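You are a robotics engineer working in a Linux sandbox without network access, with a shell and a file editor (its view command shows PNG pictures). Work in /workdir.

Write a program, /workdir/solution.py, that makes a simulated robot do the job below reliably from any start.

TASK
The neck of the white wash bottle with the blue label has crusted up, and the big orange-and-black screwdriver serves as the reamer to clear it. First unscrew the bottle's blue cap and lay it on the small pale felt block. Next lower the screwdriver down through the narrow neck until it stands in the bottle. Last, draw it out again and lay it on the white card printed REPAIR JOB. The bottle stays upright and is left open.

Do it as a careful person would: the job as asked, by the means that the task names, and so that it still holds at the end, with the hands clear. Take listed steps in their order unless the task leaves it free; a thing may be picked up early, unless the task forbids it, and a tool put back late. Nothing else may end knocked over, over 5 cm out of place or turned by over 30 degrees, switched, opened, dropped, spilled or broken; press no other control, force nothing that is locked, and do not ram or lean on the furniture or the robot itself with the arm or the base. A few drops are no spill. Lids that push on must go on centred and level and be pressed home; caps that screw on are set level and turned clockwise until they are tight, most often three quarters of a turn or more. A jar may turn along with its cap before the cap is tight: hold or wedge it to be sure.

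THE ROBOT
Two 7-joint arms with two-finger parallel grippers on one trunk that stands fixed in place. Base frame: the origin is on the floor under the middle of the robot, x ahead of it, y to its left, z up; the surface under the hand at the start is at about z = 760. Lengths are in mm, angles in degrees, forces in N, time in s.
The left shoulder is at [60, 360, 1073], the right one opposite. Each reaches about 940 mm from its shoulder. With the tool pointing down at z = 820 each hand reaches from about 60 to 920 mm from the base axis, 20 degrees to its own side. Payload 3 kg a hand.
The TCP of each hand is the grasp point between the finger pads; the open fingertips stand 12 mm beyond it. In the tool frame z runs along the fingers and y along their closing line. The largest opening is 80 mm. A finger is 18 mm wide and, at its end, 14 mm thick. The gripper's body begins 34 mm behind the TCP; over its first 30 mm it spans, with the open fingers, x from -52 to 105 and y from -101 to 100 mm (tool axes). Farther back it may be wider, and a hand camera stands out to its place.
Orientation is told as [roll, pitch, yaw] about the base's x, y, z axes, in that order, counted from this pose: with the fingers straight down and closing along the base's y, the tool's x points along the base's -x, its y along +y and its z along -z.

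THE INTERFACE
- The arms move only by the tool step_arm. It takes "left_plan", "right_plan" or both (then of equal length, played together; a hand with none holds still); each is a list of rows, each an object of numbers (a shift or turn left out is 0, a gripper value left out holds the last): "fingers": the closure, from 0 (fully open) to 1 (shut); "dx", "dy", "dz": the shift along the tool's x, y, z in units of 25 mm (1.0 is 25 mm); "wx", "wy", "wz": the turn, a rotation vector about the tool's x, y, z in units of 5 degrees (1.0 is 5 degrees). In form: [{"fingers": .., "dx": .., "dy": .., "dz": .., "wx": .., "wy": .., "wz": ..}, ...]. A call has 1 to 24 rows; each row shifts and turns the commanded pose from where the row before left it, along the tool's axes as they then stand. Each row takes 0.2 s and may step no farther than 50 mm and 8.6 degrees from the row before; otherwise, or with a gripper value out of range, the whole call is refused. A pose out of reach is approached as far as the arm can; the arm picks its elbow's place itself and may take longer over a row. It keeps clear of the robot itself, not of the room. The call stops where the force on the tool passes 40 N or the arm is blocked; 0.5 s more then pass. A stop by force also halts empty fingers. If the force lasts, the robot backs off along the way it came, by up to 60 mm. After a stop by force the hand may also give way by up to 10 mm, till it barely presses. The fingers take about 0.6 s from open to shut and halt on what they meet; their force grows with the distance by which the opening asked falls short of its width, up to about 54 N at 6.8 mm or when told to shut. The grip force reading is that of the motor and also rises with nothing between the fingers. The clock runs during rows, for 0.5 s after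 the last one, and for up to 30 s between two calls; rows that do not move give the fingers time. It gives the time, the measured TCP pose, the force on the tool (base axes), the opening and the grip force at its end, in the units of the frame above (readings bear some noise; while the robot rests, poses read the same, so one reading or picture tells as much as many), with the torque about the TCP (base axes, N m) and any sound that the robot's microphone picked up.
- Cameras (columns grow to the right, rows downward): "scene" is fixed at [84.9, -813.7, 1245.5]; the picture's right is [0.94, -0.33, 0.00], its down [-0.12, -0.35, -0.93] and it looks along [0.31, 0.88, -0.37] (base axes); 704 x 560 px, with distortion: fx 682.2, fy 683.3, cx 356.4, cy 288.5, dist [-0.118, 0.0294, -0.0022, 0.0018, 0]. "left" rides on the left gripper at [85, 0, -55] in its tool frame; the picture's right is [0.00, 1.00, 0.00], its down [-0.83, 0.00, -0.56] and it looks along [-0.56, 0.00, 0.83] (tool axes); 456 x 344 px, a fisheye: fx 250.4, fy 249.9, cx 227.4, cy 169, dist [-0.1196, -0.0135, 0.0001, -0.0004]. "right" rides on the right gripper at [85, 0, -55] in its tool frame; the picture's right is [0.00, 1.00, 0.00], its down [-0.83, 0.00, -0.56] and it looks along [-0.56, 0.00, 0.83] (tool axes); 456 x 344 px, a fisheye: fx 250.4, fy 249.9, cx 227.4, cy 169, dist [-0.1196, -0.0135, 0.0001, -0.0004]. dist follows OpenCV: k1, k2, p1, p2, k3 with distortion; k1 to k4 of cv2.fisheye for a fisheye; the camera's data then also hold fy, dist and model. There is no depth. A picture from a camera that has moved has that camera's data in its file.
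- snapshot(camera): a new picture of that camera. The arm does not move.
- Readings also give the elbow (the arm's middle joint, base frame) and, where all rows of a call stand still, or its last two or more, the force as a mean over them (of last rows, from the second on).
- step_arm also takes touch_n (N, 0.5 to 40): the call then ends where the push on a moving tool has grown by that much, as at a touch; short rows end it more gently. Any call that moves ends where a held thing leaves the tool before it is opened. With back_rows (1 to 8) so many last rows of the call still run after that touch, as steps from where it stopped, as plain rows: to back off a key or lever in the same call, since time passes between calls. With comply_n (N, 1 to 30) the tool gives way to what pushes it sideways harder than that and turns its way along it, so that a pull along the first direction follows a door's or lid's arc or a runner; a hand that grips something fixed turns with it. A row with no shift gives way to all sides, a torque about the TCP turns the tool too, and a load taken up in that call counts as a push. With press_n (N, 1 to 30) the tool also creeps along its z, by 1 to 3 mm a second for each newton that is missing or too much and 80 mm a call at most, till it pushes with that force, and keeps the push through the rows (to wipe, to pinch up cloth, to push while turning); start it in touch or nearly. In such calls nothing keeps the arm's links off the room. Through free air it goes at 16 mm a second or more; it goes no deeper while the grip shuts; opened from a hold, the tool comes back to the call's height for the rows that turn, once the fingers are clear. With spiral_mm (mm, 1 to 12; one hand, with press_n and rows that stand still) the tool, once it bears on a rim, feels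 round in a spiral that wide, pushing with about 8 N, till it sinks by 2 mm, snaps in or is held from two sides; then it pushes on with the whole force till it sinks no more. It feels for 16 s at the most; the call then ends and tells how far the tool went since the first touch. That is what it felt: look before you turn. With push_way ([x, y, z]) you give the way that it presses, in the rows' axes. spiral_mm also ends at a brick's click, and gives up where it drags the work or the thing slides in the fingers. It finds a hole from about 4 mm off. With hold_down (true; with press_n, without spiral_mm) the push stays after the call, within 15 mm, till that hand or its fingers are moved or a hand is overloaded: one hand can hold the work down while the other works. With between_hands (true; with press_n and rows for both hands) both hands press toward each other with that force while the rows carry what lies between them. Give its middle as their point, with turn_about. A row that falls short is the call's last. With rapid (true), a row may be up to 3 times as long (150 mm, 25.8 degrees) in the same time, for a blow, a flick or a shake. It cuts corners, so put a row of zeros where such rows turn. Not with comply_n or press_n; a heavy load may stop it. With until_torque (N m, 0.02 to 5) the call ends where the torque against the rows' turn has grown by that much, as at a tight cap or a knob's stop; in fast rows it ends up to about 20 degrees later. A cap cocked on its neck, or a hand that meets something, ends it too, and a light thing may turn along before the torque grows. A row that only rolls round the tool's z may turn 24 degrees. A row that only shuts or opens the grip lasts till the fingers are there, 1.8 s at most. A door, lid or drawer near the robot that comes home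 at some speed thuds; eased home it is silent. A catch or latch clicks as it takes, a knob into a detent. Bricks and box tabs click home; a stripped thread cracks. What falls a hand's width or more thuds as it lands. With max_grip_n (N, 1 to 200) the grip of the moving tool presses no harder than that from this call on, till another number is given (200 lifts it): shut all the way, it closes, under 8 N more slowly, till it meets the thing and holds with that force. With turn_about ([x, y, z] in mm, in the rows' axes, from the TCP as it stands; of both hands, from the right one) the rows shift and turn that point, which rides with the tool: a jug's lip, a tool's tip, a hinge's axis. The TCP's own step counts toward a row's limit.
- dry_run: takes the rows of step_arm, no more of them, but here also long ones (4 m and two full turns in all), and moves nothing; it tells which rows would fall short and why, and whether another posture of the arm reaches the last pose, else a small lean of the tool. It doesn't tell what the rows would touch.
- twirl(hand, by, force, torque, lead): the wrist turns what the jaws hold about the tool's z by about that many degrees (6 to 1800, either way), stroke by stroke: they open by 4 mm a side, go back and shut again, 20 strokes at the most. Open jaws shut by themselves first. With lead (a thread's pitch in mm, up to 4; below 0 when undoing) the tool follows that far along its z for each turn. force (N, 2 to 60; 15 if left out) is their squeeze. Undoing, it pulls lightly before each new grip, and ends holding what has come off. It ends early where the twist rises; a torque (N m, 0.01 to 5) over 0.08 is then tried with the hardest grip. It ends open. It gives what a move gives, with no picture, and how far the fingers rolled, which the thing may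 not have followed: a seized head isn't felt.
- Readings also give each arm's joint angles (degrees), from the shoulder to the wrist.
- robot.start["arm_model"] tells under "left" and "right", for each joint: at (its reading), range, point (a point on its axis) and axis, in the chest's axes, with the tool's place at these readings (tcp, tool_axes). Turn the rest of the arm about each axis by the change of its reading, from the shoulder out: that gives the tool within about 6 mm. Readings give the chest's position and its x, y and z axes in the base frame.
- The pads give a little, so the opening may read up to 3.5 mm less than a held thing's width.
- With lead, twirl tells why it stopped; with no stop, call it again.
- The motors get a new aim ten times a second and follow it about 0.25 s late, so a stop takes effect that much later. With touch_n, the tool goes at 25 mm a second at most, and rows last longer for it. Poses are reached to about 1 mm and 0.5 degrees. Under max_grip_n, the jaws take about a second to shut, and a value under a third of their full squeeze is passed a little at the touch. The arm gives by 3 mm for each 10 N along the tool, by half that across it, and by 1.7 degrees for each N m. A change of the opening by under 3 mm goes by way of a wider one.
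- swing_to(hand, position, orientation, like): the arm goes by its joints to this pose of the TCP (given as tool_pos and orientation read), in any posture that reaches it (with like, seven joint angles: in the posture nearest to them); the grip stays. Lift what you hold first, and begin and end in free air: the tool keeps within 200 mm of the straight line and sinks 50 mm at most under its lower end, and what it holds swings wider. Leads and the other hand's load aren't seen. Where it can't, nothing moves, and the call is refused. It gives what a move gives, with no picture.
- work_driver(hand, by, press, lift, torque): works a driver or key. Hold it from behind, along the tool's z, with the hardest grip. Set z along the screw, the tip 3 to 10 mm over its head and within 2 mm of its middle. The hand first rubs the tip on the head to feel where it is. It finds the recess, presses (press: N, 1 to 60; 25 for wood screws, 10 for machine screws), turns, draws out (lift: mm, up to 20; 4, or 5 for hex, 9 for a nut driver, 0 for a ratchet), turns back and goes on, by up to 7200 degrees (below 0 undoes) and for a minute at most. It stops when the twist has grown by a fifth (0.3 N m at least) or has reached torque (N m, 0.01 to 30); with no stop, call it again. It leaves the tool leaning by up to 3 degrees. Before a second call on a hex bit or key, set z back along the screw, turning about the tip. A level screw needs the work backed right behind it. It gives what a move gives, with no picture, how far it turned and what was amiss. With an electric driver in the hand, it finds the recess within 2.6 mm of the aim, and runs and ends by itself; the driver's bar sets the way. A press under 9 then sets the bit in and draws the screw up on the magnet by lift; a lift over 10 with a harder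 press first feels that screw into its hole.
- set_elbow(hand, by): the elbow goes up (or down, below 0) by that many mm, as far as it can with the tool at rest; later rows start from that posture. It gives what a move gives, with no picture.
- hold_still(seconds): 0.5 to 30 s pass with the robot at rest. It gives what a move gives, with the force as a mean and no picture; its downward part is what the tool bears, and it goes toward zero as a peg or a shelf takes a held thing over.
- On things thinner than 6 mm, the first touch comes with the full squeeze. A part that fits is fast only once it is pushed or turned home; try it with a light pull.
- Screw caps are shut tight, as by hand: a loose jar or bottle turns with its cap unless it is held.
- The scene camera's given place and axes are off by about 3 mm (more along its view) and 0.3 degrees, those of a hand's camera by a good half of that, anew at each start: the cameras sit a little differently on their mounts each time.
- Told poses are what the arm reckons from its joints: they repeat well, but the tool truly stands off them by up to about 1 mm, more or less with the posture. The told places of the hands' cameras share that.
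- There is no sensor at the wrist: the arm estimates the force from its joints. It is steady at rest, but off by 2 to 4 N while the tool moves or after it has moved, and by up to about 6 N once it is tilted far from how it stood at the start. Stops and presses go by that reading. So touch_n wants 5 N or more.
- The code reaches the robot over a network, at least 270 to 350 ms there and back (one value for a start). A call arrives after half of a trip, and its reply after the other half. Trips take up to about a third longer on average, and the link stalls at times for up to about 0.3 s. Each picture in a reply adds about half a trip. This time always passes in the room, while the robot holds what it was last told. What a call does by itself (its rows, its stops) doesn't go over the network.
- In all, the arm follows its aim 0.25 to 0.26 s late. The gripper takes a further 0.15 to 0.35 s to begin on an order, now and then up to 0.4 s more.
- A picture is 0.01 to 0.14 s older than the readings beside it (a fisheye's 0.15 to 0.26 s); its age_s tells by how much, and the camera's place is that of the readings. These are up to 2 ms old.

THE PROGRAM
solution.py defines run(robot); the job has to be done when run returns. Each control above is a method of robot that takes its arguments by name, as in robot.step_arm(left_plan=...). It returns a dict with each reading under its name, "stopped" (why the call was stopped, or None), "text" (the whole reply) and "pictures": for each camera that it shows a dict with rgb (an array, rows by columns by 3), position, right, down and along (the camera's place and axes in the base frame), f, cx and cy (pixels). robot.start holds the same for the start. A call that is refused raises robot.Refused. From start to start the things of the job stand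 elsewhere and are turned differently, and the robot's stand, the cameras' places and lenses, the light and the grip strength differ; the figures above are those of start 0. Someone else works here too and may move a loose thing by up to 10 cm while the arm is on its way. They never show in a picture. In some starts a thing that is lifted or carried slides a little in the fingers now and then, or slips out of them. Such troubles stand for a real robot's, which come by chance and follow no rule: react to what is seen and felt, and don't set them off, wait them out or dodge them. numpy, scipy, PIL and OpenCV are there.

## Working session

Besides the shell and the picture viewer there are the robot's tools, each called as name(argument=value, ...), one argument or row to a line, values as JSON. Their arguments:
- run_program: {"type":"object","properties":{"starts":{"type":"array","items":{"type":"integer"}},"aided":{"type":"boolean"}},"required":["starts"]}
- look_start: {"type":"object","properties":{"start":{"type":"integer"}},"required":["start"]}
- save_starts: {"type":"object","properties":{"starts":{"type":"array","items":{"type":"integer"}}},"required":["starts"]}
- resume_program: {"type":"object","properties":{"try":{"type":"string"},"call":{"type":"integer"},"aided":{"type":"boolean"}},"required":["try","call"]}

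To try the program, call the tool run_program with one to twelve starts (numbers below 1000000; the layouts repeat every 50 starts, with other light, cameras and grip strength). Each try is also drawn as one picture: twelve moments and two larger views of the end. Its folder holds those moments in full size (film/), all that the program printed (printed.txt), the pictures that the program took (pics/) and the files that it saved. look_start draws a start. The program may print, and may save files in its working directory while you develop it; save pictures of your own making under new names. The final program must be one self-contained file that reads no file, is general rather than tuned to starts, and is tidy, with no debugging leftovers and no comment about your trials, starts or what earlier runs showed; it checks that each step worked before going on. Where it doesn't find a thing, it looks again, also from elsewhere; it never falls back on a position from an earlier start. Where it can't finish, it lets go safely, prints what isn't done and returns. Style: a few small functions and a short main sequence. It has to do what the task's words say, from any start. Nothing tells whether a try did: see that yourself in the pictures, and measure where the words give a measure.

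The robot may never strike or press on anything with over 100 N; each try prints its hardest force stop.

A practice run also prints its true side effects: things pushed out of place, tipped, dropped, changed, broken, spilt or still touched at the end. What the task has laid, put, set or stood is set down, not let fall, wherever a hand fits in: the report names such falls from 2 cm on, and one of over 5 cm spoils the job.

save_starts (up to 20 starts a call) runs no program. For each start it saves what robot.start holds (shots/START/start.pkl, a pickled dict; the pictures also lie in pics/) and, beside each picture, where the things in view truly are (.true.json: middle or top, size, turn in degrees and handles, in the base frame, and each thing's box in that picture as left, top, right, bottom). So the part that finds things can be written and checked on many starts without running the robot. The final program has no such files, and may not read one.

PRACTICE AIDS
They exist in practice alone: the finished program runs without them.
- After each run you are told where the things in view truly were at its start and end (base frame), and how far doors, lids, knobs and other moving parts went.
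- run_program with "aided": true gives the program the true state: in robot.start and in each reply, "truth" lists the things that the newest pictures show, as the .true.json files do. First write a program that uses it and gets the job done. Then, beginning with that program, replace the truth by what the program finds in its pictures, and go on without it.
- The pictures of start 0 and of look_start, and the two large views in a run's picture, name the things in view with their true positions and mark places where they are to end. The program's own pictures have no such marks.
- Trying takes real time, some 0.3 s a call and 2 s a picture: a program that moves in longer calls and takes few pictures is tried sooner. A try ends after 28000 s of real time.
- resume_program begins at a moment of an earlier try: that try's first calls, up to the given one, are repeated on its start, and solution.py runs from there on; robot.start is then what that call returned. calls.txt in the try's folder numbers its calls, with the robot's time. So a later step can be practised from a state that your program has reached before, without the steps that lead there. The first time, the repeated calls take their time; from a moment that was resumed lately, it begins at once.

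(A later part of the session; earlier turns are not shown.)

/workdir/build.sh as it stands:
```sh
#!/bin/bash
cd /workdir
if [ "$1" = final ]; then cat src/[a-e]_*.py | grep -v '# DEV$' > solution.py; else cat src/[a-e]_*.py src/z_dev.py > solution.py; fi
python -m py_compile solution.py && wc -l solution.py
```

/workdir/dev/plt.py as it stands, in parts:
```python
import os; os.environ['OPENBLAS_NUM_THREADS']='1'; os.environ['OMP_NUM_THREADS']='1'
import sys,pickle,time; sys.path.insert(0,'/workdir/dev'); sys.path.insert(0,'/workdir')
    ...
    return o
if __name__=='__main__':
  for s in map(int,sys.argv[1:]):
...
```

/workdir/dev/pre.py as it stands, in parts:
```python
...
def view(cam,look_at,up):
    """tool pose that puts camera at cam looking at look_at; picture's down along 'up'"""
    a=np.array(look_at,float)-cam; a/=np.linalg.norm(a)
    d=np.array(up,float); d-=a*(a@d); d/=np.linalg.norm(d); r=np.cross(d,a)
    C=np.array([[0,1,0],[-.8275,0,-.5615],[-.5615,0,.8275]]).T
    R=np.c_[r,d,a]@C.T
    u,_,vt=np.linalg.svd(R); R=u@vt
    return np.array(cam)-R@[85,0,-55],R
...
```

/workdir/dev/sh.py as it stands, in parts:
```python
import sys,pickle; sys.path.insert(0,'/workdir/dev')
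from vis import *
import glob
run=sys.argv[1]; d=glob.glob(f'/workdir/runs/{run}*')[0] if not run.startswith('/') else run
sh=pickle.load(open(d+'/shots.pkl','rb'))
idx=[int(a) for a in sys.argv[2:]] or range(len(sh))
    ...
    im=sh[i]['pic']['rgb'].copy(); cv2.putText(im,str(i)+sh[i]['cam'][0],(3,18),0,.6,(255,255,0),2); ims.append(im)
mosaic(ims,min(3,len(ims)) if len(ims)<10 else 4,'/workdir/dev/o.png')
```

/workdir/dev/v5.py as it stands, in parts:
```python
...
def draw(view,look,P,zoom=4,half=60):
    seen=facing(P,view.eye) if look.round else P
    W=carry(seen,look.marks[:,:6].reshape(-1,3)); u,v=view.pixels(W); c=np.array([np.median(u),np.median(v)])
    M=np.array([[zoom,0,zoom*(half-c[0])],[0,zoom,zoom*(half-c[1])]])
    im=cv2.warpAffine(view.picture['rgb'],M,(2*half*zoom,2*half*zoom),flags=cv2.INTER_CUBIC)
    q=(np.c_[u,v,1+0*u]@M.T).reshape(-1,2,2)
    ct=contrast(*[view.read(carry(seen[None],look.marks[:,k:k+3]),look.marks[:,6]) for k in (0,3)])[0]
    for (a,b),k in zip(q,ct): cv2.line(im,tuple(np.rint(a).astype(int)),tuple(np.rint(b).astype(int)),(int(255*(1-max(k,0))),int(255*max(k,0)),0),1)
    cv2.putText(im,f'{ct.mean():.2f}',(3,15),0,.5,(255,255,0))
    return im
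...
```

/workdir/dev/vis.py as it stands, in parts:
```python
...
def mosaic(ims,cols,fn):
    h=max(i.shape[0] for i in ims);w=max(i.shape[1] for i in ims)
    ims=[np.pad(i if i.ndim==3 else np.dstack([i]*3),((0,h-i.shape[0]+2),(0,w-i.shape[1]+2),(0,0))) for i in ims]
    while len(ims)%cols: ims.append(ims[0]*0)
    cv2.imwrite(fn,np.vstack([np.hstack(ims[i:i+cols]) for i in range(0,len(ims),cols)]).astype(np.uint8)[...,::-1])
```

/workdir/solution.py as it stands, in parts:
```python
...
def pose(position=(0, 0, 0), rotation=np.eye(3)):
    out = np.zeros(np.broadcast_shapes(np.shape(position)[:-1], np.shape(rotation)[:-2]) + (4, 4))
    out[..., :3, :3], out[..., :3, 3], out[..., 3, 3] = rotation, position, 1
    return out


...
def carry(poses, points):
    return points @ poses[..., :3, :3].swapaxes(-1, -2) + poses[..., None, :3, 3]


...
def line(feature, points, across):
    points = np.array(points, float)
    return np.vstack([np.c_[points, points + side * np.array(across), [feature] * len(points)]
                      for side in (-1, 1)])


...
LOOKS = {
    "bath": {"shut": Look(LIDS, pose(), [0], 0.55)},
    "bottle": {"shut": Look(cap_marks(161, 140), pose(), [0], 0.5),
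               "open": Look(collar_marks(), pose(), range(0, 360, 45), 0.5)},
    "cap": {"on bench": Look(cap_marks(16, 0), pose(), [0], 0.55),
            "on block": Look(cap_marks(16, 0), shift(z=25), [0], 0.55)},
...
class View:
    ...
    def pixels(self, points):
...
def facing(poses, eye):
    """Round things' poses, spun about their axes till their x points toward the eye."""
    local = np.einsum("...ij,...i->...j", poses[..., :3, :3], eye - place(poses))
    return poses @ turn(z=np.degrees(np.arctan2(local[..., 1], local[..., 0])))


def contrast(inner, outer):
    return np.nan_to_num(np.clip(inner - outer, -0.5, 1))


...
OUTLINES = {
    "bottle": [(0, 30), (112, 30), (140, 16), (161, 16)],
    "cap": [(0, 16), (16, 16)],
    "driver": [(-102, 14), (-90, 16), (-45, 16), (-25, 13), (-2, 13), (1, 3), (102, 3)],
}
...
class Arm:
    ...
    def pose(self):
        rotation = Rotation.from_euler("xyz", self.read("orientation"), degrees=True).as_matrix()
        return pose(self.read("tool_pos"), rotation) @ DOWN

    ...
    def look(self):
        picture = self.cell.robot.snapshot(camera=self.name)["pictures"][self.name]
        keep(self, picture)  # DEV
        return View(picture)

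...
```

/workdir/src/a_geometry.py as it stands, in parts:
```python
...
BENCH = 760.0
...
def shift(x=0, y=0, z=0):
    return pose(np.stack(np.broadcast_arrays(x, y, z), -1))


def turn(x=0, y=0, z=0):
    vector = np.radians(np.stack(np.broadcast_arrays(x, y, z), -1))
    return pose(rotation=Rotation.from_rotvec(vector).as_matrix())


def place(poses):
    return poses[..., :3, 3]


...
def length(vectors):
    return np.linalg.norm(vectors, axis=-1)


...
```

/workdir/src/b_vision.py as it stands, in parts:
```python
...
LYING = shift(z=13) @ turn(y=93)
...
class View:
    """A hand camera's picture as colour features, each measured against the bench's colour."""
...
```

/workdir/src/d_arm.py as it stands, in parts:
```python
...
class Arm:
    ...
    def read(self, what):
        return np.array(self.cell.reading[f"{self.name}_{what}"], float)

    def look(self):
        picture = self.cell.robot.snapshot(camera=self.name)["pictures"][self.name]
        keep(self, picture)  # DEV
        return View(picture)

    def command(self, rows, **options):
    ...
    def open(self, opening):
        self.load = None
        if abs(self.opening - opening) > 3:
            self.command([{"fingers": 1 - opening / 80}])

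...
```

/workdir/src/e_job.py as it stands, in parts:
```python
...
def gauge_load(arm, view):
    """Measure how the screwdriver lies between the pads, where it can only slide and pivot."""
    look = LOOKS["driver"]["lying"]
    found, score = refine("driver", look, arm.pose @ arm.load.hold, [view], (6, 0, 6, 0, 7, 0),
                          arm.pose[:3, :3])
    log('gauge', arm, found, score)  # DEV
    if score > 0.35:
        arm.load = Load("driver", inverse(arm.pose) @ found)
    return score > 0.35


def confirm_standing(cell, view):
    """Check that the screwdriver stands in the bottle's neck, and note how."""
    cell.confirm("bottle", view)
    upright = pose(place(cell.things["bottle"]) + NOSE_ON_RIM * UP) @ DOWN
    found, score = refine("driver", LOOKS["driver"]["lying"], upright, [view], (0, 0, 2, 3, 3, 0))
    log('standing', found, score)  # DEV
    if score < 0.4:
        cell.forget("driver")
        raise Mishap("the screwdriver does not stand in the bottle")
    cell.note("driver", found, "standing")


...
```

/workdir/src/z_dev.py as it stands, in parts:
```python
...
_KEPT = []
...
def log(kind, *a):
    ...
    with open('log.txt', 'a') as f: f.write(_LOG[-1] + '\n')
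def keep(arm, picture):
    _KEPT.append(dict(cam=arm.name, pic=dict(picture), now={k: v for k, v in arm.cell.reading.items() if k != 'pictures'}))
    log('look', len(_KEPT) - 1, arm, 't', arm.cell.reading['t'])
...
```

```bash
cd /workdir && python - <<'E'
def sub(fn,a,b):
    s=open(fn).read(); assert s.count(a)==1,(fn,a,s.count(a)); open(fn,'w').write(s.replace(a,b))
sub('src/d_arm.py','''        picture = self.cell.robot.snapshot(camera=self.name)["pictures"][self.name]
        keep(self, picture)  # DEV
        return View(picture)
''','''        reply = self.cell.robot.snapshot(camera=self.name)
        keep(self, reply)  # DEV
        return View(reply["pictures"][self.name])
''')
sub('src/e_job.py','''    log('gauge', arm, found, score)  # DEV
''','''    log('gauge', arm, found, score); score = max(score, aid('gauge', 'driver', found))  # DEV
''')
sub('src/e_job.py','''    log('standing', found, score)  # DEV
''','''    log('standing', found, score); score = max(score, aid('standing', 'driver', found))  # DEV
''')
s=open('src/z_dev.py').read()
s=s[:s.index('def keep')]+'''_NAMES = dict(bottle='board wash bottle', cap='blue bottle cap', block='felt polishing block', driver='cross screwdriver', card='index card', bath='steel ultrasonic bath')
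_TRUE = {}
def keep(arm, reply):
    truth = {t['name']: t for t in reply.get('truth') or []}
    _TRUE.update({n: truth[k] for n, k in _NAMES.items() if k in truth})
    _KEPT.append(dict(cam=arm.name, pic=dict(reply['pictures'][arm.name]), now={k: v for k, v in arm.cell.reading.items() if k not in ('pictures', 'truth')},
                      truth={n: truth[k] for n, k in _NAMES.items() if k in truth}, true_all=dict(_TRUE), things=dict(arm.cell.things), states=dict(arm.cell.states),
                      loads={a.name: a.load and tuple(a.load) for a in arm.cell.arms}, asked=[]))
    log('look', len(_KEPT) - 1, arm, 't', arm.cell.reading['t'])
def true_fit(name, T):
    t = T[name]; at = shift(*t['centre'][:2], BENCH)
    if name == 'bottle':
        shut = 'cap' not in T or length(np.subtract(T['cap']['centre'], t['centre']) - (0, 0, 74)) < 6
        return at, 'shut' if shut else 'open'
    if name == 'cap': return (at @ shift(z=25), 'on block') if t['centre'][2] > 785 else (at, 'on bench')
    if name == 'bath': return at, 'shut'
    at = at @ turn(z=t['yaw'])
    return (at @ LYING if name == 'driver' else at), 'lying'
def aid(kind, name, found):
    _KEPT[-1]['asked'].append((kind, name, found))
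    t = _KEPT[-1]['truth'].get(name)
    if t: log('   true', {k: v for k, v in t.items() if k != 'name'})
    return 1.0 if t else 0
_recognise = recognise
def recognise(name, views, low, high, last=None):
    fit = _recognise(name, views, low, high, last)
    _KEPT[-1]['asked'].append(('confirm' if last is not None else 'search', name, fit))
    if name not in _KEPT[-1]['truth']: return fit
    at, state = true_fit(name, _TRUE)
    if name == 'block' and last is not None and at[0, :2] @ last[0, :2] < 0: at = at @ turn(z=180)
    if fit and length(place(fit[0]) - place(at)) < 7 and fit[1] == state:
        log('   err', np.round(place(fit[0]) - place(at), 1).tolist()); return fit
    if fit or last is not None:
        log('   TRUTH USED', name, at, state); return at, state
_run, _print = run, print
def print(*a):
    log('PRINT', *a); _print(*a)
def run(robot):
    try: _run(robot)
    finally: _pickle.dump(_KEPT, open('shots.pkl', 'wb'))
'''
open('src/z_dev.py','w').write(s)
E
./build.sh
```

```text
1186 solution.py
```

run_program(
  starts=[0,13],
  aided=true,
)

```text
start 0: the program ran to its end; ended at 234 s after 102 calls; force stops 0; side effects: none; picture: runs/011_start0/film.png
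truly, at the start (base frame, mm): board wash bottle middle [381.0, -119.0, 839.0], turned 82.0 degrees; felt polishing block middle [374.0, 111.0, 772.0], turned 75.0 degrees; cross screwdriver middle [305.0, 18.0, 775.0], turned 171.0 degrees; wash bottle top [381.0, -119.0, 764.0], turned 82.0 degrees; index card middle [285.0, -170.0, 761.0], turned 90.0 degrees; blue bottle cap middle [381.0, -119.0, 913.0], turned 82.0 degrees; ultrasonic bath lid middle [529.0, 20.0, 883.0], turned to -0.0 degrees (shut 0.0, open 105.0); ultrasonic bath key middle [476.0, -10.0, 787.0], slid to -0.0 (shut 0.0, open 2.0); steel ultrasonic bath middle [530.0, 20.0, 820.0], turned 90.0 degrees; curing box key middle [466.0, 260.0, 785.0], slid to -0.0 (shut 0.0, open 2.0); curing box lid middle [530.0, 290.0, 836.0], turned to -0.0 degrees (shut 0.0, open 105.0); screen heater key middle [454.0, -280.0, 788.0], slid to -0.0 (shut 0.0, open 2.0); blue screen heater middle [530.0, -250.0, 800.0], turned 90.0 degrees; mics drawer middle [677.0, -493.0, 944.0], slid to 0.0 (shut 0.0, open 95.0); white UV curing box middle [530.0, 290.0, 794.0], turned 90.0 degrees; cracked screen middle [365.0, -280.0, 768.0], turned 94.0 degrees
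truly, at the end (base frame, mm): board wash bottle middle [379.0, -119.0, 839.0], turned 83.0 degrees; felt polishing block middle [373.0, 113.0, 772.0], turned 76.0 degrees; cross screwdriver middle [294.0, -152.0, 778.0], turned 60.0 degrees; wash bottle top [379.0, -119.0, 764.0], turned 83.0 degrees; index card middle [285.0, -170.0, 761.0], turned 90.0 degrees; mics drawer middle [677.0, -493.0, 944.0], slid to 0.0 (shut 0.0, open 95.0); ports drawer middle [677.0, -576.0, 944.0], slid to 0.0 (shut 0.0, open 95.0)
truly, parts that move: ultrasonic bath lid turns from 0 (shut) to 105 (open) degrees: -0 at the start, -0 to -0 on the way, -0 at the end; ultrasonic bath key slides from 0 (shut) to 2 (open) mm: -0 at the start, -0 to -0 on the way, -0 at the end; curing box key slides from 0 (shut) to 2 (open) mm: -0 at the start, -0 to -0 on the way, -0 at the end; curing box lid turns from 0 (shut) to 105 (open) degrees: -0 at the start, -0 to -0 on the way, -0 at the end; screen heater key slides from 0 (shut) to 2 (open) mm: -0 at the start, -0 to -0 on the way, -0 at the end; mics drawer slides from 0 (shut) to 95 (open) mm: 0 at the start, 0 to 0 on the way, 0 at the end; ports drawer slides from 0 (shut) to 95 (open) mm: 0 at the start, 0 to 0 on the way, 0 at the end; battery charger key slides from 0 (shut) to 2 (open) mm: -0 at the start, -0 to -0 on the way, -0 at the end
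solution.py:1039: UserWarning: Gimbal lock detected. Setting third angle to zero since it is not possible to uniquely determine all angles.
  arm.enter(plan)

start 13: the program ran to its end; ended at 276 s after 122 calls; force stops 0; side effects: none; picture: runs/011_start13/film.png
truly, at the start (base frame, mm): board wash bottle middle [436.0, -87.0, 839.0], turned -104.0 degrees; felt polishing block middle [326.0, 261.0, 772.0], turned -27.0 degrees; cross screwdriver middle [357.0, 160.0, 775.0], turned -163.0 degrees; wash bottle top [436.0, -87.0, 764.0], turned -104.0 degrees; index card middle [335.0, -170.0, 761.0], turned 90.0 degrees; ultrasonic bath lid middle [579.0, 20.0, 883.0], turned to -0.0 degrees (shut 0.0, open 105.0); curing box lid middle [580.0, 290.0, 836.0], turned to -0.0 degrees (shut 0.0, open 105.0); white UV curing box plug middle [823.0, 290.0, 860.0], turned -90.0 degrees; steel ultrasonic bath plug middle [823.0, 20.0, 860.0], turned -90.0 degrees; steel ultrasonic bath middle [580.0, 20.0, 820.0], turned 90.0 degrees; white UV curing box middle [580.0, 290.0, 794.0], turned 90.0 degrees; mics drawer middle [727.0, -493.0, 944.0], slid to 0.0 (shut 0.0, open 95.0); steel ultrasonic bath cord middle [739.0, 29.0, 774.0]; white UV curing box cord middle [743.0, 299.0, 774.0]; blue bottle cap middle [436.0, -87.0, 913.0], turned -104.0 degrees; blue screen heater middle [580.0, -250.0, 800.0], turned 90.0 degrees
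truly, at the end (base frame, mm): board wash bottle middle [436.0, -88.0, 839.0], turned -104.0 degrees; felt polishing block middle [326.0, 261.0, 772.0], turned -27.0 degrees; cross screwdriver middle [435.0, -92.0, 917.0], turned -150.0 degrees; wash bottle top [436.0, -88.0, 764.0], turned -104.0 degrees; index card middle [335.0, -170.0, 761.0], turned 90.0 degrees; mics drawer middle [727.0, -493.0, 944.0], slid to 0.0 (shut 0.0, open 95.0); ports drawer middle [727.0, -576.0, 944.0], slid to 0.0 (shut 0.0, open 95.0)
truly, parts that move: ultrasonic bath lid turns from 0 (shut) to 105 (open) degrees: -0 at the start, -0 to -0 on the way, -0 at the end; curing box lid turns from 0 (shut) to 105 (open) degrees: -0 at the start, -0 to -0 on the way, -0 at the end; mics drawer slides from 0 (shut) to 95 (open) mm: 0 at the start, 0 to 0 on the way, 0 at the end; ports drawer slides from 0 (shut) to 95 (open) mm: 0 at the start, 0 to 0 on the way, 0 at the end; battery charger key slides from 0 (shut) to 2 (open) mm: -0 at the start, -0 to -0 on the way, -0 at the end; curing box key slides from 0 (shut) to 2 (open) mm: -0 at the start, -0 to -0 on the way, -0 at the end; ultrasonic bath key slides from 0 (shut) to 2 (open) mm: -0 at the start, -0 to -0 on the way, -0 at the end; screen heater key slides from 0 (shut) to 2 (open) mm: -0 at the start, -0 to -0 on the way, -0 at the end
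stand_driver: the driver did not come to rest where it should
stand_driver: the driver did not come to rest where it should
stand_driver: the driver did not come to rest where it should
lay_driver: there is no way to draw the screwdriver out
lay_driver: there is no way to draw the screwdriver out
lay_driver: there is no way to draw the screwdriver out
lay_driver: there is no way to draw the screwdriver out
lay_driver: there is no way to draw the screwdriver out
lay_driver: there is no way to draw the screwdriver out
Not done: lay_driver
```

```bash
cd /workdir && sed -n '/step stand_driver/,$p' runs/011_start0/log.txt | grep -v "swing" | cut -c1-200; echo; sed -n '/step stand_driver/,$p' runs/011_start13/log.txt | grep -v swing| cut -c1-200 | sed -n '14,90p'
```

```text
 16.8 step stand_driver 129.40
 19.2 slide R [372 110 969] miss 0.51 0.33 [23 12 34 122 -9 49 14] F [0 2 -1] 
 19.2 enter L cost 4.90 [352.8 9.3 776.6 | 12 177 -0] gap 8.17 links 73.02 [45 22 3 145 -16 11 55]
 19.2 look 11 L t 142.20
 19.4 recognise driver lying 0.76 [303.6 17.6 773.0 | -8 -93 -7] 1
 19.4    err [-1.4, -0.4, 0.0]
 19.4 slide L [353 10 857] miss 1.42 0.20 [41 8 9 147 -8 23 48] F [-2 0 -1] 
 19.4 look 12 L t 144.70
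 19.6 recognise driver lying 0.70 [302.0 18.8 773.0 | -8 -93 -8] 1
 19.6    err [-3.0, 0.8, 0.0]
 19.6 slide L [351 10 857] miss 0.52 0.25 [41 8 9 148 -8 22 47] F [-2 0 -0] 
 19.6 slide L [351 10 777] miss 1.26 0.18 [45 22 3 145 -16 11 53] F [-2 -2 2] 
 19.6 grip left 32.10
 19.6 slide L [351 10 967] miss 0.51 0.15 [39 -8 12 145 -0 40 41] F [-2 0 1] 
 20.1 enter L cost 2.61 [381.4 -118.1 967.0 | 80 62 -80] gap 15.50 links 71.45 [22 19 17 133 108 75 -155]
 20.1 enter R cost 6.55 [512.6 -211.2 1037.3 | -30 -94 -26] gap 71.42 links 71.25 [-7 31 8 98 42 123 36]
 20.1 look 13 R t 163.40
 20.2 recognise bottle open 0.39 [382.1 -120.0 760.0 | 0 0 -45] 1
 20.2    TRUTH USED bottle [381.0 -119.0 760.0 | 0 0 0] open
 20.2 gauge L [381.4 -117.6 1087.6 | -142 -109 -3] 0.38 hold [44.1 0.0 -0.4 | 0 93 -0] was [50.0 0.0 1.0 | 0 90 0]
 20.2    true {'centre': [381.0, -116.0, 1085.0], 'size': [204.0, 34.0, 31.0], 'yaw': 91.0, 'tilt': 88, 'foot_top_z': [982.0, 1188.0], 'handles': [[381.0, -119.0, 1141.0]]}
 20.2 slide L [381 -117 1083] miss 0.22 0.12 [28 4 11 136 110 76 -143] F [1 -5 2] 
 20.2 look 14 R t 165.40
 20.3 recognise bottle open 0.41 [382.1 -119.9 760.0 | 0 0 -45] 1
 20.3    TRUTH USED bottle [381.0 -119.0 760.0 | 0 0 0] open
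 20.3 gauge L [381.0 -118.2 1038.0 | 142 109 -2] 0.62 hold [45.2 0.0 -1.0 | 0 91 -0] was [44.1 0.0 -0.4 | 0 93 -0]
 20.3    true {'centre': [381.0, -118.0, 1036.0], 'size': [204.0, 34.0, 31.0], 'yaw': -173.0, 'tilt': 90, 'foot_top_z': [934.0, 1139.0], 'handles': [[381.0, -118.0, 1093.0]]}
 20.3 slide L [381 -120 1084] miss 0.66 0.30 [28 3 12 135 109 74 -142] F [1 -5 0] 
 20.3 slide L [381 -120 968] miss 1.75 0.23 [23 20 16 133 108 75 -156] F [0 -4 1] 
 20.4 slide L [381 -120 956] miss 7.76 0.21 [23 20 16 133 108 75 -156] F [1 -4 2] stopped in row 5 (left hand): the force on the tool changed by as much as was asked; the commanded pose now lies on th
 20.4 lower left True 1.73
 20.4 slide L [394 -71 962] miss 0.52 0.28 [19 18 14 136 104 80 -156] F [-0 -6 2] 
 20.4 look 15 R t 179.50
 20.4 recognise bottle open 0.39 [382.0 -119.8 760.0 | 0 0 -45] 1
 20.4    TRUTH USED bottle [381.0 -119.0 760.0 | 0 0 0] open
 20.5 standing [381.0 -119.0 915.9 | 0 -179 5] 0.35
 20.5    true {'centre': [381.0, -118.0, 917.0], 'size': [204.0, 34.0, 31.0], 'yaw': -79.0, 'tilt': 91, 'foot_top_z': [814.0, 1019.0], 'handles': [[381.0, -117.0, 973.0]]}
 20.5 step lay_driver 179.50
 22.1 enter L cost 1.61 [381.4 -116.4 965.8 | 90 69 -73] gap 11.87 links 73.12 [24 14 18 134 104 62 -149]
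 22.1 slide L [381 -118 1132] miss 0.63 0.36 [22 -3 18 135 108 72 -135] F [2 -5 2] 
 22.1 enter R cost 5.96 [512.5 -211.1 1037.3 | -30 -94 -26] gap 71.55 links 71.65 [-6 30 6 97 42 123 35]
 22.1 look 16 R t 192.10
 22.2 recognise bottle shut 0.31 [440.6 -161.3 760.0 | 0 0 0] 1
 22.2    TRUTH USED bottle [381.0 -119.0 760.0 | 0 0 0] open
 22.2 standing [381.0 -119.0 918.2 | 0 -177 3] 0.32
 22.2    true {'centre': [381.0, -118.0, 917.0], 'size': [204.0, 34.0, 31.0], 'yaw': -79.0, 'tilt': 91, 'foot_top_z': [814.0, 1019.0], 'handles': [[381.0, -117.0, 973.0]]}
 22.2 slide L [397 -69 968] miss 0.47 0.46 [20 12 16 137 99 67 -146] F [2 -5 2] 
 22.2 look 17 R t 194.20
 22.3 recognise bottle open 0.31 [382.1 -119.5 760.0 | 0 0 0] 1
 22.3    TRUTH USED bottle [381.0 -119.0 760.0 | 0 0 0] open
 22.3 standing [381.0 -119.0 914.7 | -0 180 -6] 0.34
 22.3    true {'centre': [381.0, -118.0, 917.0], 'size': [204.0, 34.0, 31.0], 'yaw': -79.0, 'tilt': 91, 'foot_top_z': [814.0, 1019.0], 'handles': [[381.0, -117.0, 973.0]]}
 22.3 slide L [394 -68 965] miss 0.83 0.57 [20 12 16 138 100 67 -150] F [2 -5 1] 
 22.4 slide L [381 -116 965] miss 0.75 0.05 [23 15 19 134 104 63 -150] F [1 -4 1] 
 22.4 grip left 32.10
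 22.4 slide L [381 -116 1100] miss 0.34 0.34 [22 -3 19 134 100 63 -133] F [2 -5 2] 
 22.4 look 18 R t 201.50
 22.5 recognise bottle open 0.38 [380.6 -119.7 760.0 | 0 0 -45] 1
 22.5    TRUTH USED bottle [379.0 -119.0 760.0 | 0 0 0] open
 22.5 gauge L [381.3 -119.0 1053.9 | 142 109 1] 0.48 hold [44.5 0.0 12.1 | -0 78 -0] was [48.3 0.0 12.9 | 0 75 0]
 22.5    true {'centre': [381.0, -118.0, 1052.0], 'size': [204.0, 34.0, 31.0], 'yaw': -60.0, 'tilt': 91, 'foot_top_z': [949.0, 1154.0], 'handles': [[380.0, -117.0, 1108.0]]}
 22.7 enter L cost 4.91 [269.3 -193.2 779.8 | -152 -86 -12] gap 12.51 links 66.12 [104 43 -34 111 25 41 -65]
 22.8 look 19 L t 211.30
 23.1 recognise card lying 0.64 [284.0 -166.7 760.0 | 0 0 91] 1
 23.1    err [-1.0, 3.3, 0.0]
 23.1 slide L [271 -191 860] miss 0.63 0.40 [99 31 -30 113 11 47 -55] F [-3 -2 0] 
 23.1 look 20 L t 214.10
 23.3 recognise card lying 0.60 [284.8 -167.1 760.0 | 0 0 92] 1
 23.3    TRUTH USED card [285.0 -170.0 760.0 | 0 0 90] lying
 23.4 slide L [271 -194 860] miss 0.74 0.37 [99 31 -29 113 11 46 -56] F [-3 -2 -0] 
 23.4 slide L [271 -194 786] miss 0.74 0.22 [96 40 -26 112 15 40 -58] F [-2 0 0] 
 23.4 slide L [271 -194 774] miss 7.55 0.51 [96 40 -26 111 15 39 -57] F [-2 -0 1] stopped in row 7 (left hand): the force on the tool changed by as much as was asked; the commanded pose now lies on th
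 23.4 lower left True 1.52
 23.4 slide L [271 -194 880] miss 1.02 0.45 [99 29 -30 113 10 48 -56] F [-1 -1 1] 
 23.4 look 21 L t 225.30
 23.5 recognise driver lying 0.75 [291.3 -149.9 773.0 | -92 -55 -87] 1
 23.5    err [-2.7, 2.1, 0.0]
 23.8 recognise card lying 0.60 [285.1 -167.0 760.0 | 0 0 91] 1
 23.8    TRUTH USED card [285.0 -170.0 760.0 | 0 0 90] lying
 23.8 slide L [269 -193 970] miss 0.30 0.30 [100 19 -32 111 3 59 -53] F [-2 -2 -0] 
 23.8 end 233.70

 19.6 slide R [406 169 967] miss 0.73 0.00 [34 30 24 92 -1 73 40] F [0 0 -0] 
 20.0 enter R cost 2.11 [434.8 -87.7 967.3 | -130 35 91] gap 29.44 links 72.72 [6 23 12 115 41 98 -147]
 20.0 enter L cost 6.60 [461.9 70.9 1037.3 | 66 -79 59] gap 83.18 links 73.12 [-2 2 15 141 88 82 38]
 20.0 look 13 L t 164.60
 20.1 recognise bottle open 0.47 [437.5 -88.9 760.0 | 0 0 90] 1
 20.1    TRUTH USED bottle [436.0 -88.0 760.0 | 0 0 0] open
 20.1 gauge R [435.2 -88.2 1081.1 | -173 46 7] 0.33 hold [48.3 -0.0 16.9 | -0 66 -0] was [47.0 0.0 18.1 | 0 70 0]
 20.1    true {'centre': [434.0, -93.0, 1082.0], 'size': [204.0, 34.0, 31.0], 'yaw': -93.0, 'tilt': 88, 'foot_top_z': [979.0, 1186.0], 'handles': [[434.0, -87.0, 1138.0]]}
 20.1 slide R [432 -86 1090] miss 0.35 0.26 [2 10 15 112 43 107 -138] F [3 1 1] 
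 20.1 look 14 L t 166.70
 20.2 recognise bottle open 0.45 [437.5 -88.9 760.0 | 0 0 90] 1
 20.2    TRUTH USED bottle [436.0 -88.0 760.0 | 0 0 0] open
 20.2 gauge R [436.9 -88.1 1038.9 | 173 -46 5] 0.53 hold [48.6 -0.0 16.0 | -0 69 -0] was [48.3 -0.0 16.9 | -0 66 -0]
 20.2    true {'centre': [435.0, -92.0, 1040.0], 'size': [204.0, 34.0, 31.0], 'yaw': -62.0, 'tilt': 83, 'foot_top_z': [936.0, 1144.0], 'handles': [[431.0, -85.0, 1096.0]]}
 20.3 slide R [434 -87 1090] miss 0.89 0.31 [2 12 15 112 44 109 -138] F [2 1 -1] 
 20.3 slide R [434 -87 974] miss 96.18 0.35 [2 13 15 113 44 107 -140] F [2 1 1] stopped in row 6 (right hand): the force on the tool changed by as much as was asked; the commanded pose now lies on the
 20.3 lower right True 102.17
 20.3 PRINT stand_driver: the driver did not come to rest where it should
 20.3 slide R [434 -87 1090] miss 0.90 0.21 [2 12 15 112 44 109 -138] F [3 2 -2] 
 20.3 slide R [435 -88 1132] miss 1.35 0.10 [1 10 15 109 46 114 -135] F [3 3 -2] 
 20.7 enter R cost 1.82 [434.3 -86.3 968.1 | -121 50 83] gap 28.70 links 72.90 [3 16 12 125 52 89 -145]
 20.7 enter L cost 6.58 [503.9 57.5 1037.3 | 54 -85 48] gap 82.30 links 72.99 [-3 16 16 122 73 90 42]
 20.8 look 15 L t 192.70
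 20.8 recognise bottle open 0.50 [436.9 -89.2 760.0 | 0 0 45] 1
 20.8    err [0.9, -1.2, 0.0]
 20.9 gauge R [434.4 -87.3 1081.8 | -165 69 5] 0.31 hold [48.3 -0.0 17.7 | 0 66 -0] was [48.6 -0.0 16.0 | -0 69 -0]
 20.9    true {'centre': [433.0, -90.0, 1083.0], 'size': [204.0, 34.0, 31.0], 'yaw': -94.0, 'tilt': 87, 'foot_top_z': [979.0, 1187.0], 'handles': [[433.0, -85.0, 1139.0]]}
 20.9 slide R [434 -87 1090] miss 0.29 0.31 [7 3 7 122 52 98 -135] F [3 -1 -0] 
 20.9 look 16 L t 194.70
 21.0 recognise bottle open 0.49 [436.6 -89.5 760.0 | 0 0 45] 1
 21.0    TRUTH USED bottle [436.0 -88.0 760.0 | 0 0 0] open
 21.0 gauge R [436.4 -88.3 1039.2 | 166 -68 3] 0.53 hold [47.7 -0.0 18.2 | -0 68 -0] was [48.3 -0.0 17.7 | 0 66 -0]
 21.0    true {'centre': [436.0, -92.0, 1040.0], 'size': [204.0, 34.0, 31.0], 'yaw': -73.0, 'tilt': 83, 'foot_top_z': [936.0, 1144.0], 'handles': [[433.0, -85.0, 1096.0]]}
 21.0 slide R [435 -87 1090] miss 0.57 0.44 [7 4 7 122 53 99 -135] F [4 -0 -1] 
 21.0 slide R [435 -87 974] miss 96.36 0.17 [7 5 7 123 53 98 -136] F [3 1 0] stopped in row 6 (right hand): the force on the tool changed by as much as was asked; the commanded pose now lies on the ro
 21.0 lower right True 102.35
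 21.0 PRINT stand_driver: the driver did not come to rest where it should
 21.0 slide R [435 -87 1090] miss 0.79 0.20 [7 4 7 122 53 99 -135] F [3 2 -2] 
 21.0 slide R [434 -86 1133] miss 1.13 0.45 [6 1 7 120 55 104 -131] F [4 2 -0] 
 21.5 enter R cost 1.82 [435.0 -87.0 968.0 | -122 51 82] gap 28.70 links 72.89 [-5 16 21 125 50 86 -144]
 21.5 enter L cost 6.58 [503.9 57.5 1037.3 | 54 -85 48] gap 83.34 links 72.99 [-4 16 17 122 73 90 42]
 21.5 look 17 L t 219.80
 21.6 recognise bottle open 0.52 [436.8 -89.1 760.0 | 0 0 45] 1
 21.6    err [0.8, -1.1, 0.0]
 21.6 gauge R [436.7 -88.9 1081.2 | -166 69 3] 0.32 hold [48.7 -0.0 17.9 | -0 65 -0] was [47.7 -0.0 18.2 | -0 68 -0]
 21.6    true {'centre': [436.0, -92.0, 1083.0], 'size': [204.0, 34.0, 31.0], 'yaw': -79.0, 'tilt': 85, 'foot_top_z': [979.0, 1187.0], 'handles': [[434.0, -86.0, 1139.0]]}
 21.6 slide R [434 -86 1091] miss 0.60 0.30 [-2 3 17 122 52 98 -134] F [3 1 0] 
 21.6 look 18 L t 221.90
 21.7 recognise bottle open 0.50 [436.7 -89.2 760.0 | 0 0 45] 1
 21.7    TRUTH USED bottle [436.0 -88.0 760.0 | 0 0 0] open
 21.7 gauge R [436.1 -87.8 1039.2 | 166 -69 1] 0.48 hold [48.6 -0.0 18.9 | -0 66 -0] was [48.7 -0.0 17.9 | -0 65 -0]
 21.7    true {'centre': [435.0, -92.0, 1041.0], 'size': [204.0, 34.0, 31.0], 'yaw': -70.0, 'tilt': 83, 'foot_top_z': [937.0, 1145.0], 'handles': [[432.0, -84.0, 1097.0]]}
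 21.8 slide R [435 -87 1091] miss 0.68 0.23 [-2 3 16 122 52 98 -134] F [3 2 0] 
 21.8 slide R [435 -87 975] miss 95.24 0.14 [-2 5 17 123 52 96 -136] F [2 1 1] stopped in row 6 (right hand): the force on the tool changed by as much as was asked; the commanded pose now lies on the 
 21.8 lower right True 101.24
 21.8 PRINT stand_driver: the driver did not come to rest where it should
 21.8 slide R [435 -87 1091] miss 0.42 0.07 [-2 3 16 122 52 98 -134] F [1 1 -0] 
 21.8 slide R [435 -87 1133] miss 0.93 0.30 [-2 1 16 119 54 103 -131] F [4 1 -1] 
 22.2 enter R cost 1.80 [435.0 -86.2 969.1 | -112 64 73] gap 37.22 links 73.03 [-0 9 15 135 63 78 -143]
 22.3 enter L cost 6.69 [539.2 35.0 1037.3 | 42 -90 37] gap 84.00 links 72.68 [-2 31 19 101 61 99 48]
 22.3 look 19 L t 246.10
 22.4 recognise bottle open 0.46 [435.9 -89.7 760.0 | 0 0 45] 1
 22.4    TRUTH USED bottle [436.0 -88.0 760.0 | 0 0 0] open
 22.4 gauge R [436.6 -89.6 1083.2 | 154 -89 6] 0.37 hold [47.6 -0.0 17.2 | -0 71 -0] was [48.6 -0.0 18.9 | -0 66 -0]
 22.4    true {'centre': [435.0, -92.0, 1084.0], 'size': [204.0, 34.0, 31.0], 'yaw': -88.0, 'tilt': 84, 'foot_top_z': [980.0, 1188.0], 'handles': [[434.0, -85.0, 1140.0]]}
 22.4 slide R [436 -89 1090] miss 1.59 0.12 [2 -3 10 132 64 92 -133] F [2 -1 -0] 
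 22.4 look 20 L t 248.10
 22.5 recognise bottle open 0.50 [436.1 -89.5 760.0 | 0 0 45] 1
 22.5    TRUTH USED bottle [436.0 -88.0 760.0 | 0 0 0] open
 22.5 gauge R [435.4 -86.9 1038.9 | -154 89 5] 0.63 hold [48.7 -0.0 17.9 | -0 67 -0] was [47.6 -0.0 17.2 | -0 71 -0]
 22.5    true {'centre': [435.0, -90.0, 1040.0], 'size': [204.0, 34.0, 31.0], 'yaw': -126.0, 'tilt': 89, 'foot_top_z': [936.0, 1143.0], 'handles': [[436.0, -87.0, 1096.0]]}
 22.5 slide R [435 -86 1091] miss 1.54 0.42 [2 -4 10 132 63 89 -132] F [3 2 -1] 
 22.5 slide R [435 -86 975] miss 0.67 0.10 [3 8 11 135 63 80 -143] F [2 1 0] 
 22.5 slide R [435 -86 963] miss 4.72 0.12 [3 9 11 135 63 79 -144] F [4 2 2] stopped in row 11 (right hand): the force on the tool changed by as much as was asked; the commanded pose now lies on the r
 22.5 lower right True -1.47
 22.5 slide R [460 -129 969] miss 0.64 0.54 [0 11 8 131 58 84 -144] F [3 2 1] 
 22.5 look 21 L t 263.10
```

View /workdir/runs/011_start0/film.png

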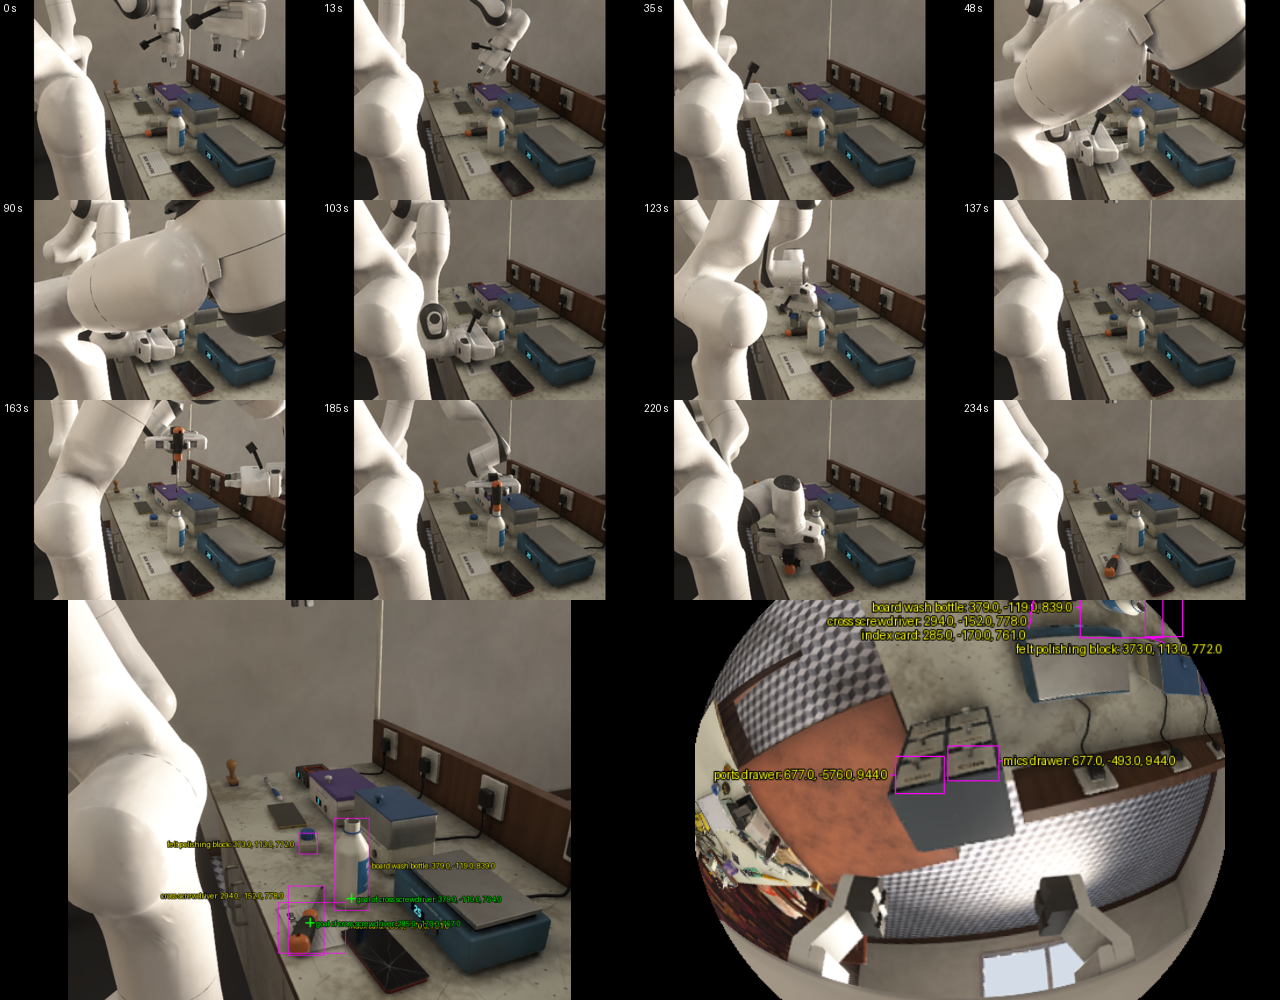

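```bash
cd /workdir && cat > dev/ov.py <<'E'
import os; os.environ['OPENBLAS_NUM_THREADS']='1'; os.environ['OMP_NUM_THREADS']='1'
import sys,pickle,glob; sys.path.insert(0,'/workdir/dev'); sys.path.insert(0,'/workdir')
import vis
import solution as S
from solution import *
import builtins; print=builtins.print
S.log=lambda *a:None
f=S._f
def load(run): return pickle.load(open(glob.glob(f'/workdir/runs/{run}')[0]+'/shots.pkl','rb'))
def true_driver(t):
    c=np.array(t['centre']); z=c-t['handles'][0]; z/=length(z)
    x=np.cross(z,[0.3,1,0.2]); x/=length(x)
    return pose(c,np.c_[x,np.cross(z,x),z])
def draw(view,name,look,P,zoom=3,half=75,marks=True):
    seen=facing(P,view.eye) if name in OUTLINES else P
    W=carry(seen,look.marks[:,:6].reshape(-1,3)); u,v=view.pixels(W); ok=u>0
    c=np.array([(u[ok].min()+u[ok].max())/2,(v[ok].min()+v[ok].max())/2]) if ok.any() else np.array([228,170])
    M=np.array([[zoom,0,zoom*(half-c[0])],[0,zoom,zoom*(half-c[1])]])
    im=cv2.warpAffine(view.picture['rgb'],M,(int(2*half*zoom),int(2*half*zoom)),flags=cv2.INTER_CUBIC)
    q=(np.c_[u,v,1+0*u]@M.T).reshape(-1,2,2)
    ct=contrast(*[view.read(carry(seen[None],look.marks[:,k:k+3]),look.marks[:,6]) for k in (0,3)])[0]
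    if marks:
      for (a,b),k,o in zip(q,ct,ok.reshape(-1,2).all(1)):
        if o: cv2.line(im,tuple(np.rint(a).astype(int)),tuple(np.rint(b).astype(int)),(int(255*(1-max(k,0))),int(255*max(k,0)),0),1)
    cv2.putText(im,f'{ct.mean():.2f}',(3,15),0,.5,(255,255,0))
    return im
if __name__=='__main__':
    ims=[]
    for run,i in (('011_start13',14),('011_start13',20),('011_start0',14),('011_start0',16)):
        s=load(run)[i]; v=View(s['pic']); L=LOOKS['driver']['lying']
        fit=[a[2] for a in s['asked'] if a[1]=='driver'][0]
        ims+=[draw(v,'driver',L,fit,2.2,100),draw(v,'driver',L,true_driver(s['truth']['driver']),2.2,100),draw(v,'bottle',LOOKS['bottle']['open'],shift(*s['truth']['bottle']['centre'][:2],BENCH),8.8,25,False)]
    vis.mosaic(ims,3,'/workdir/dev/o.png')
E
python dev/ov.py
```

```text
(no output)
```

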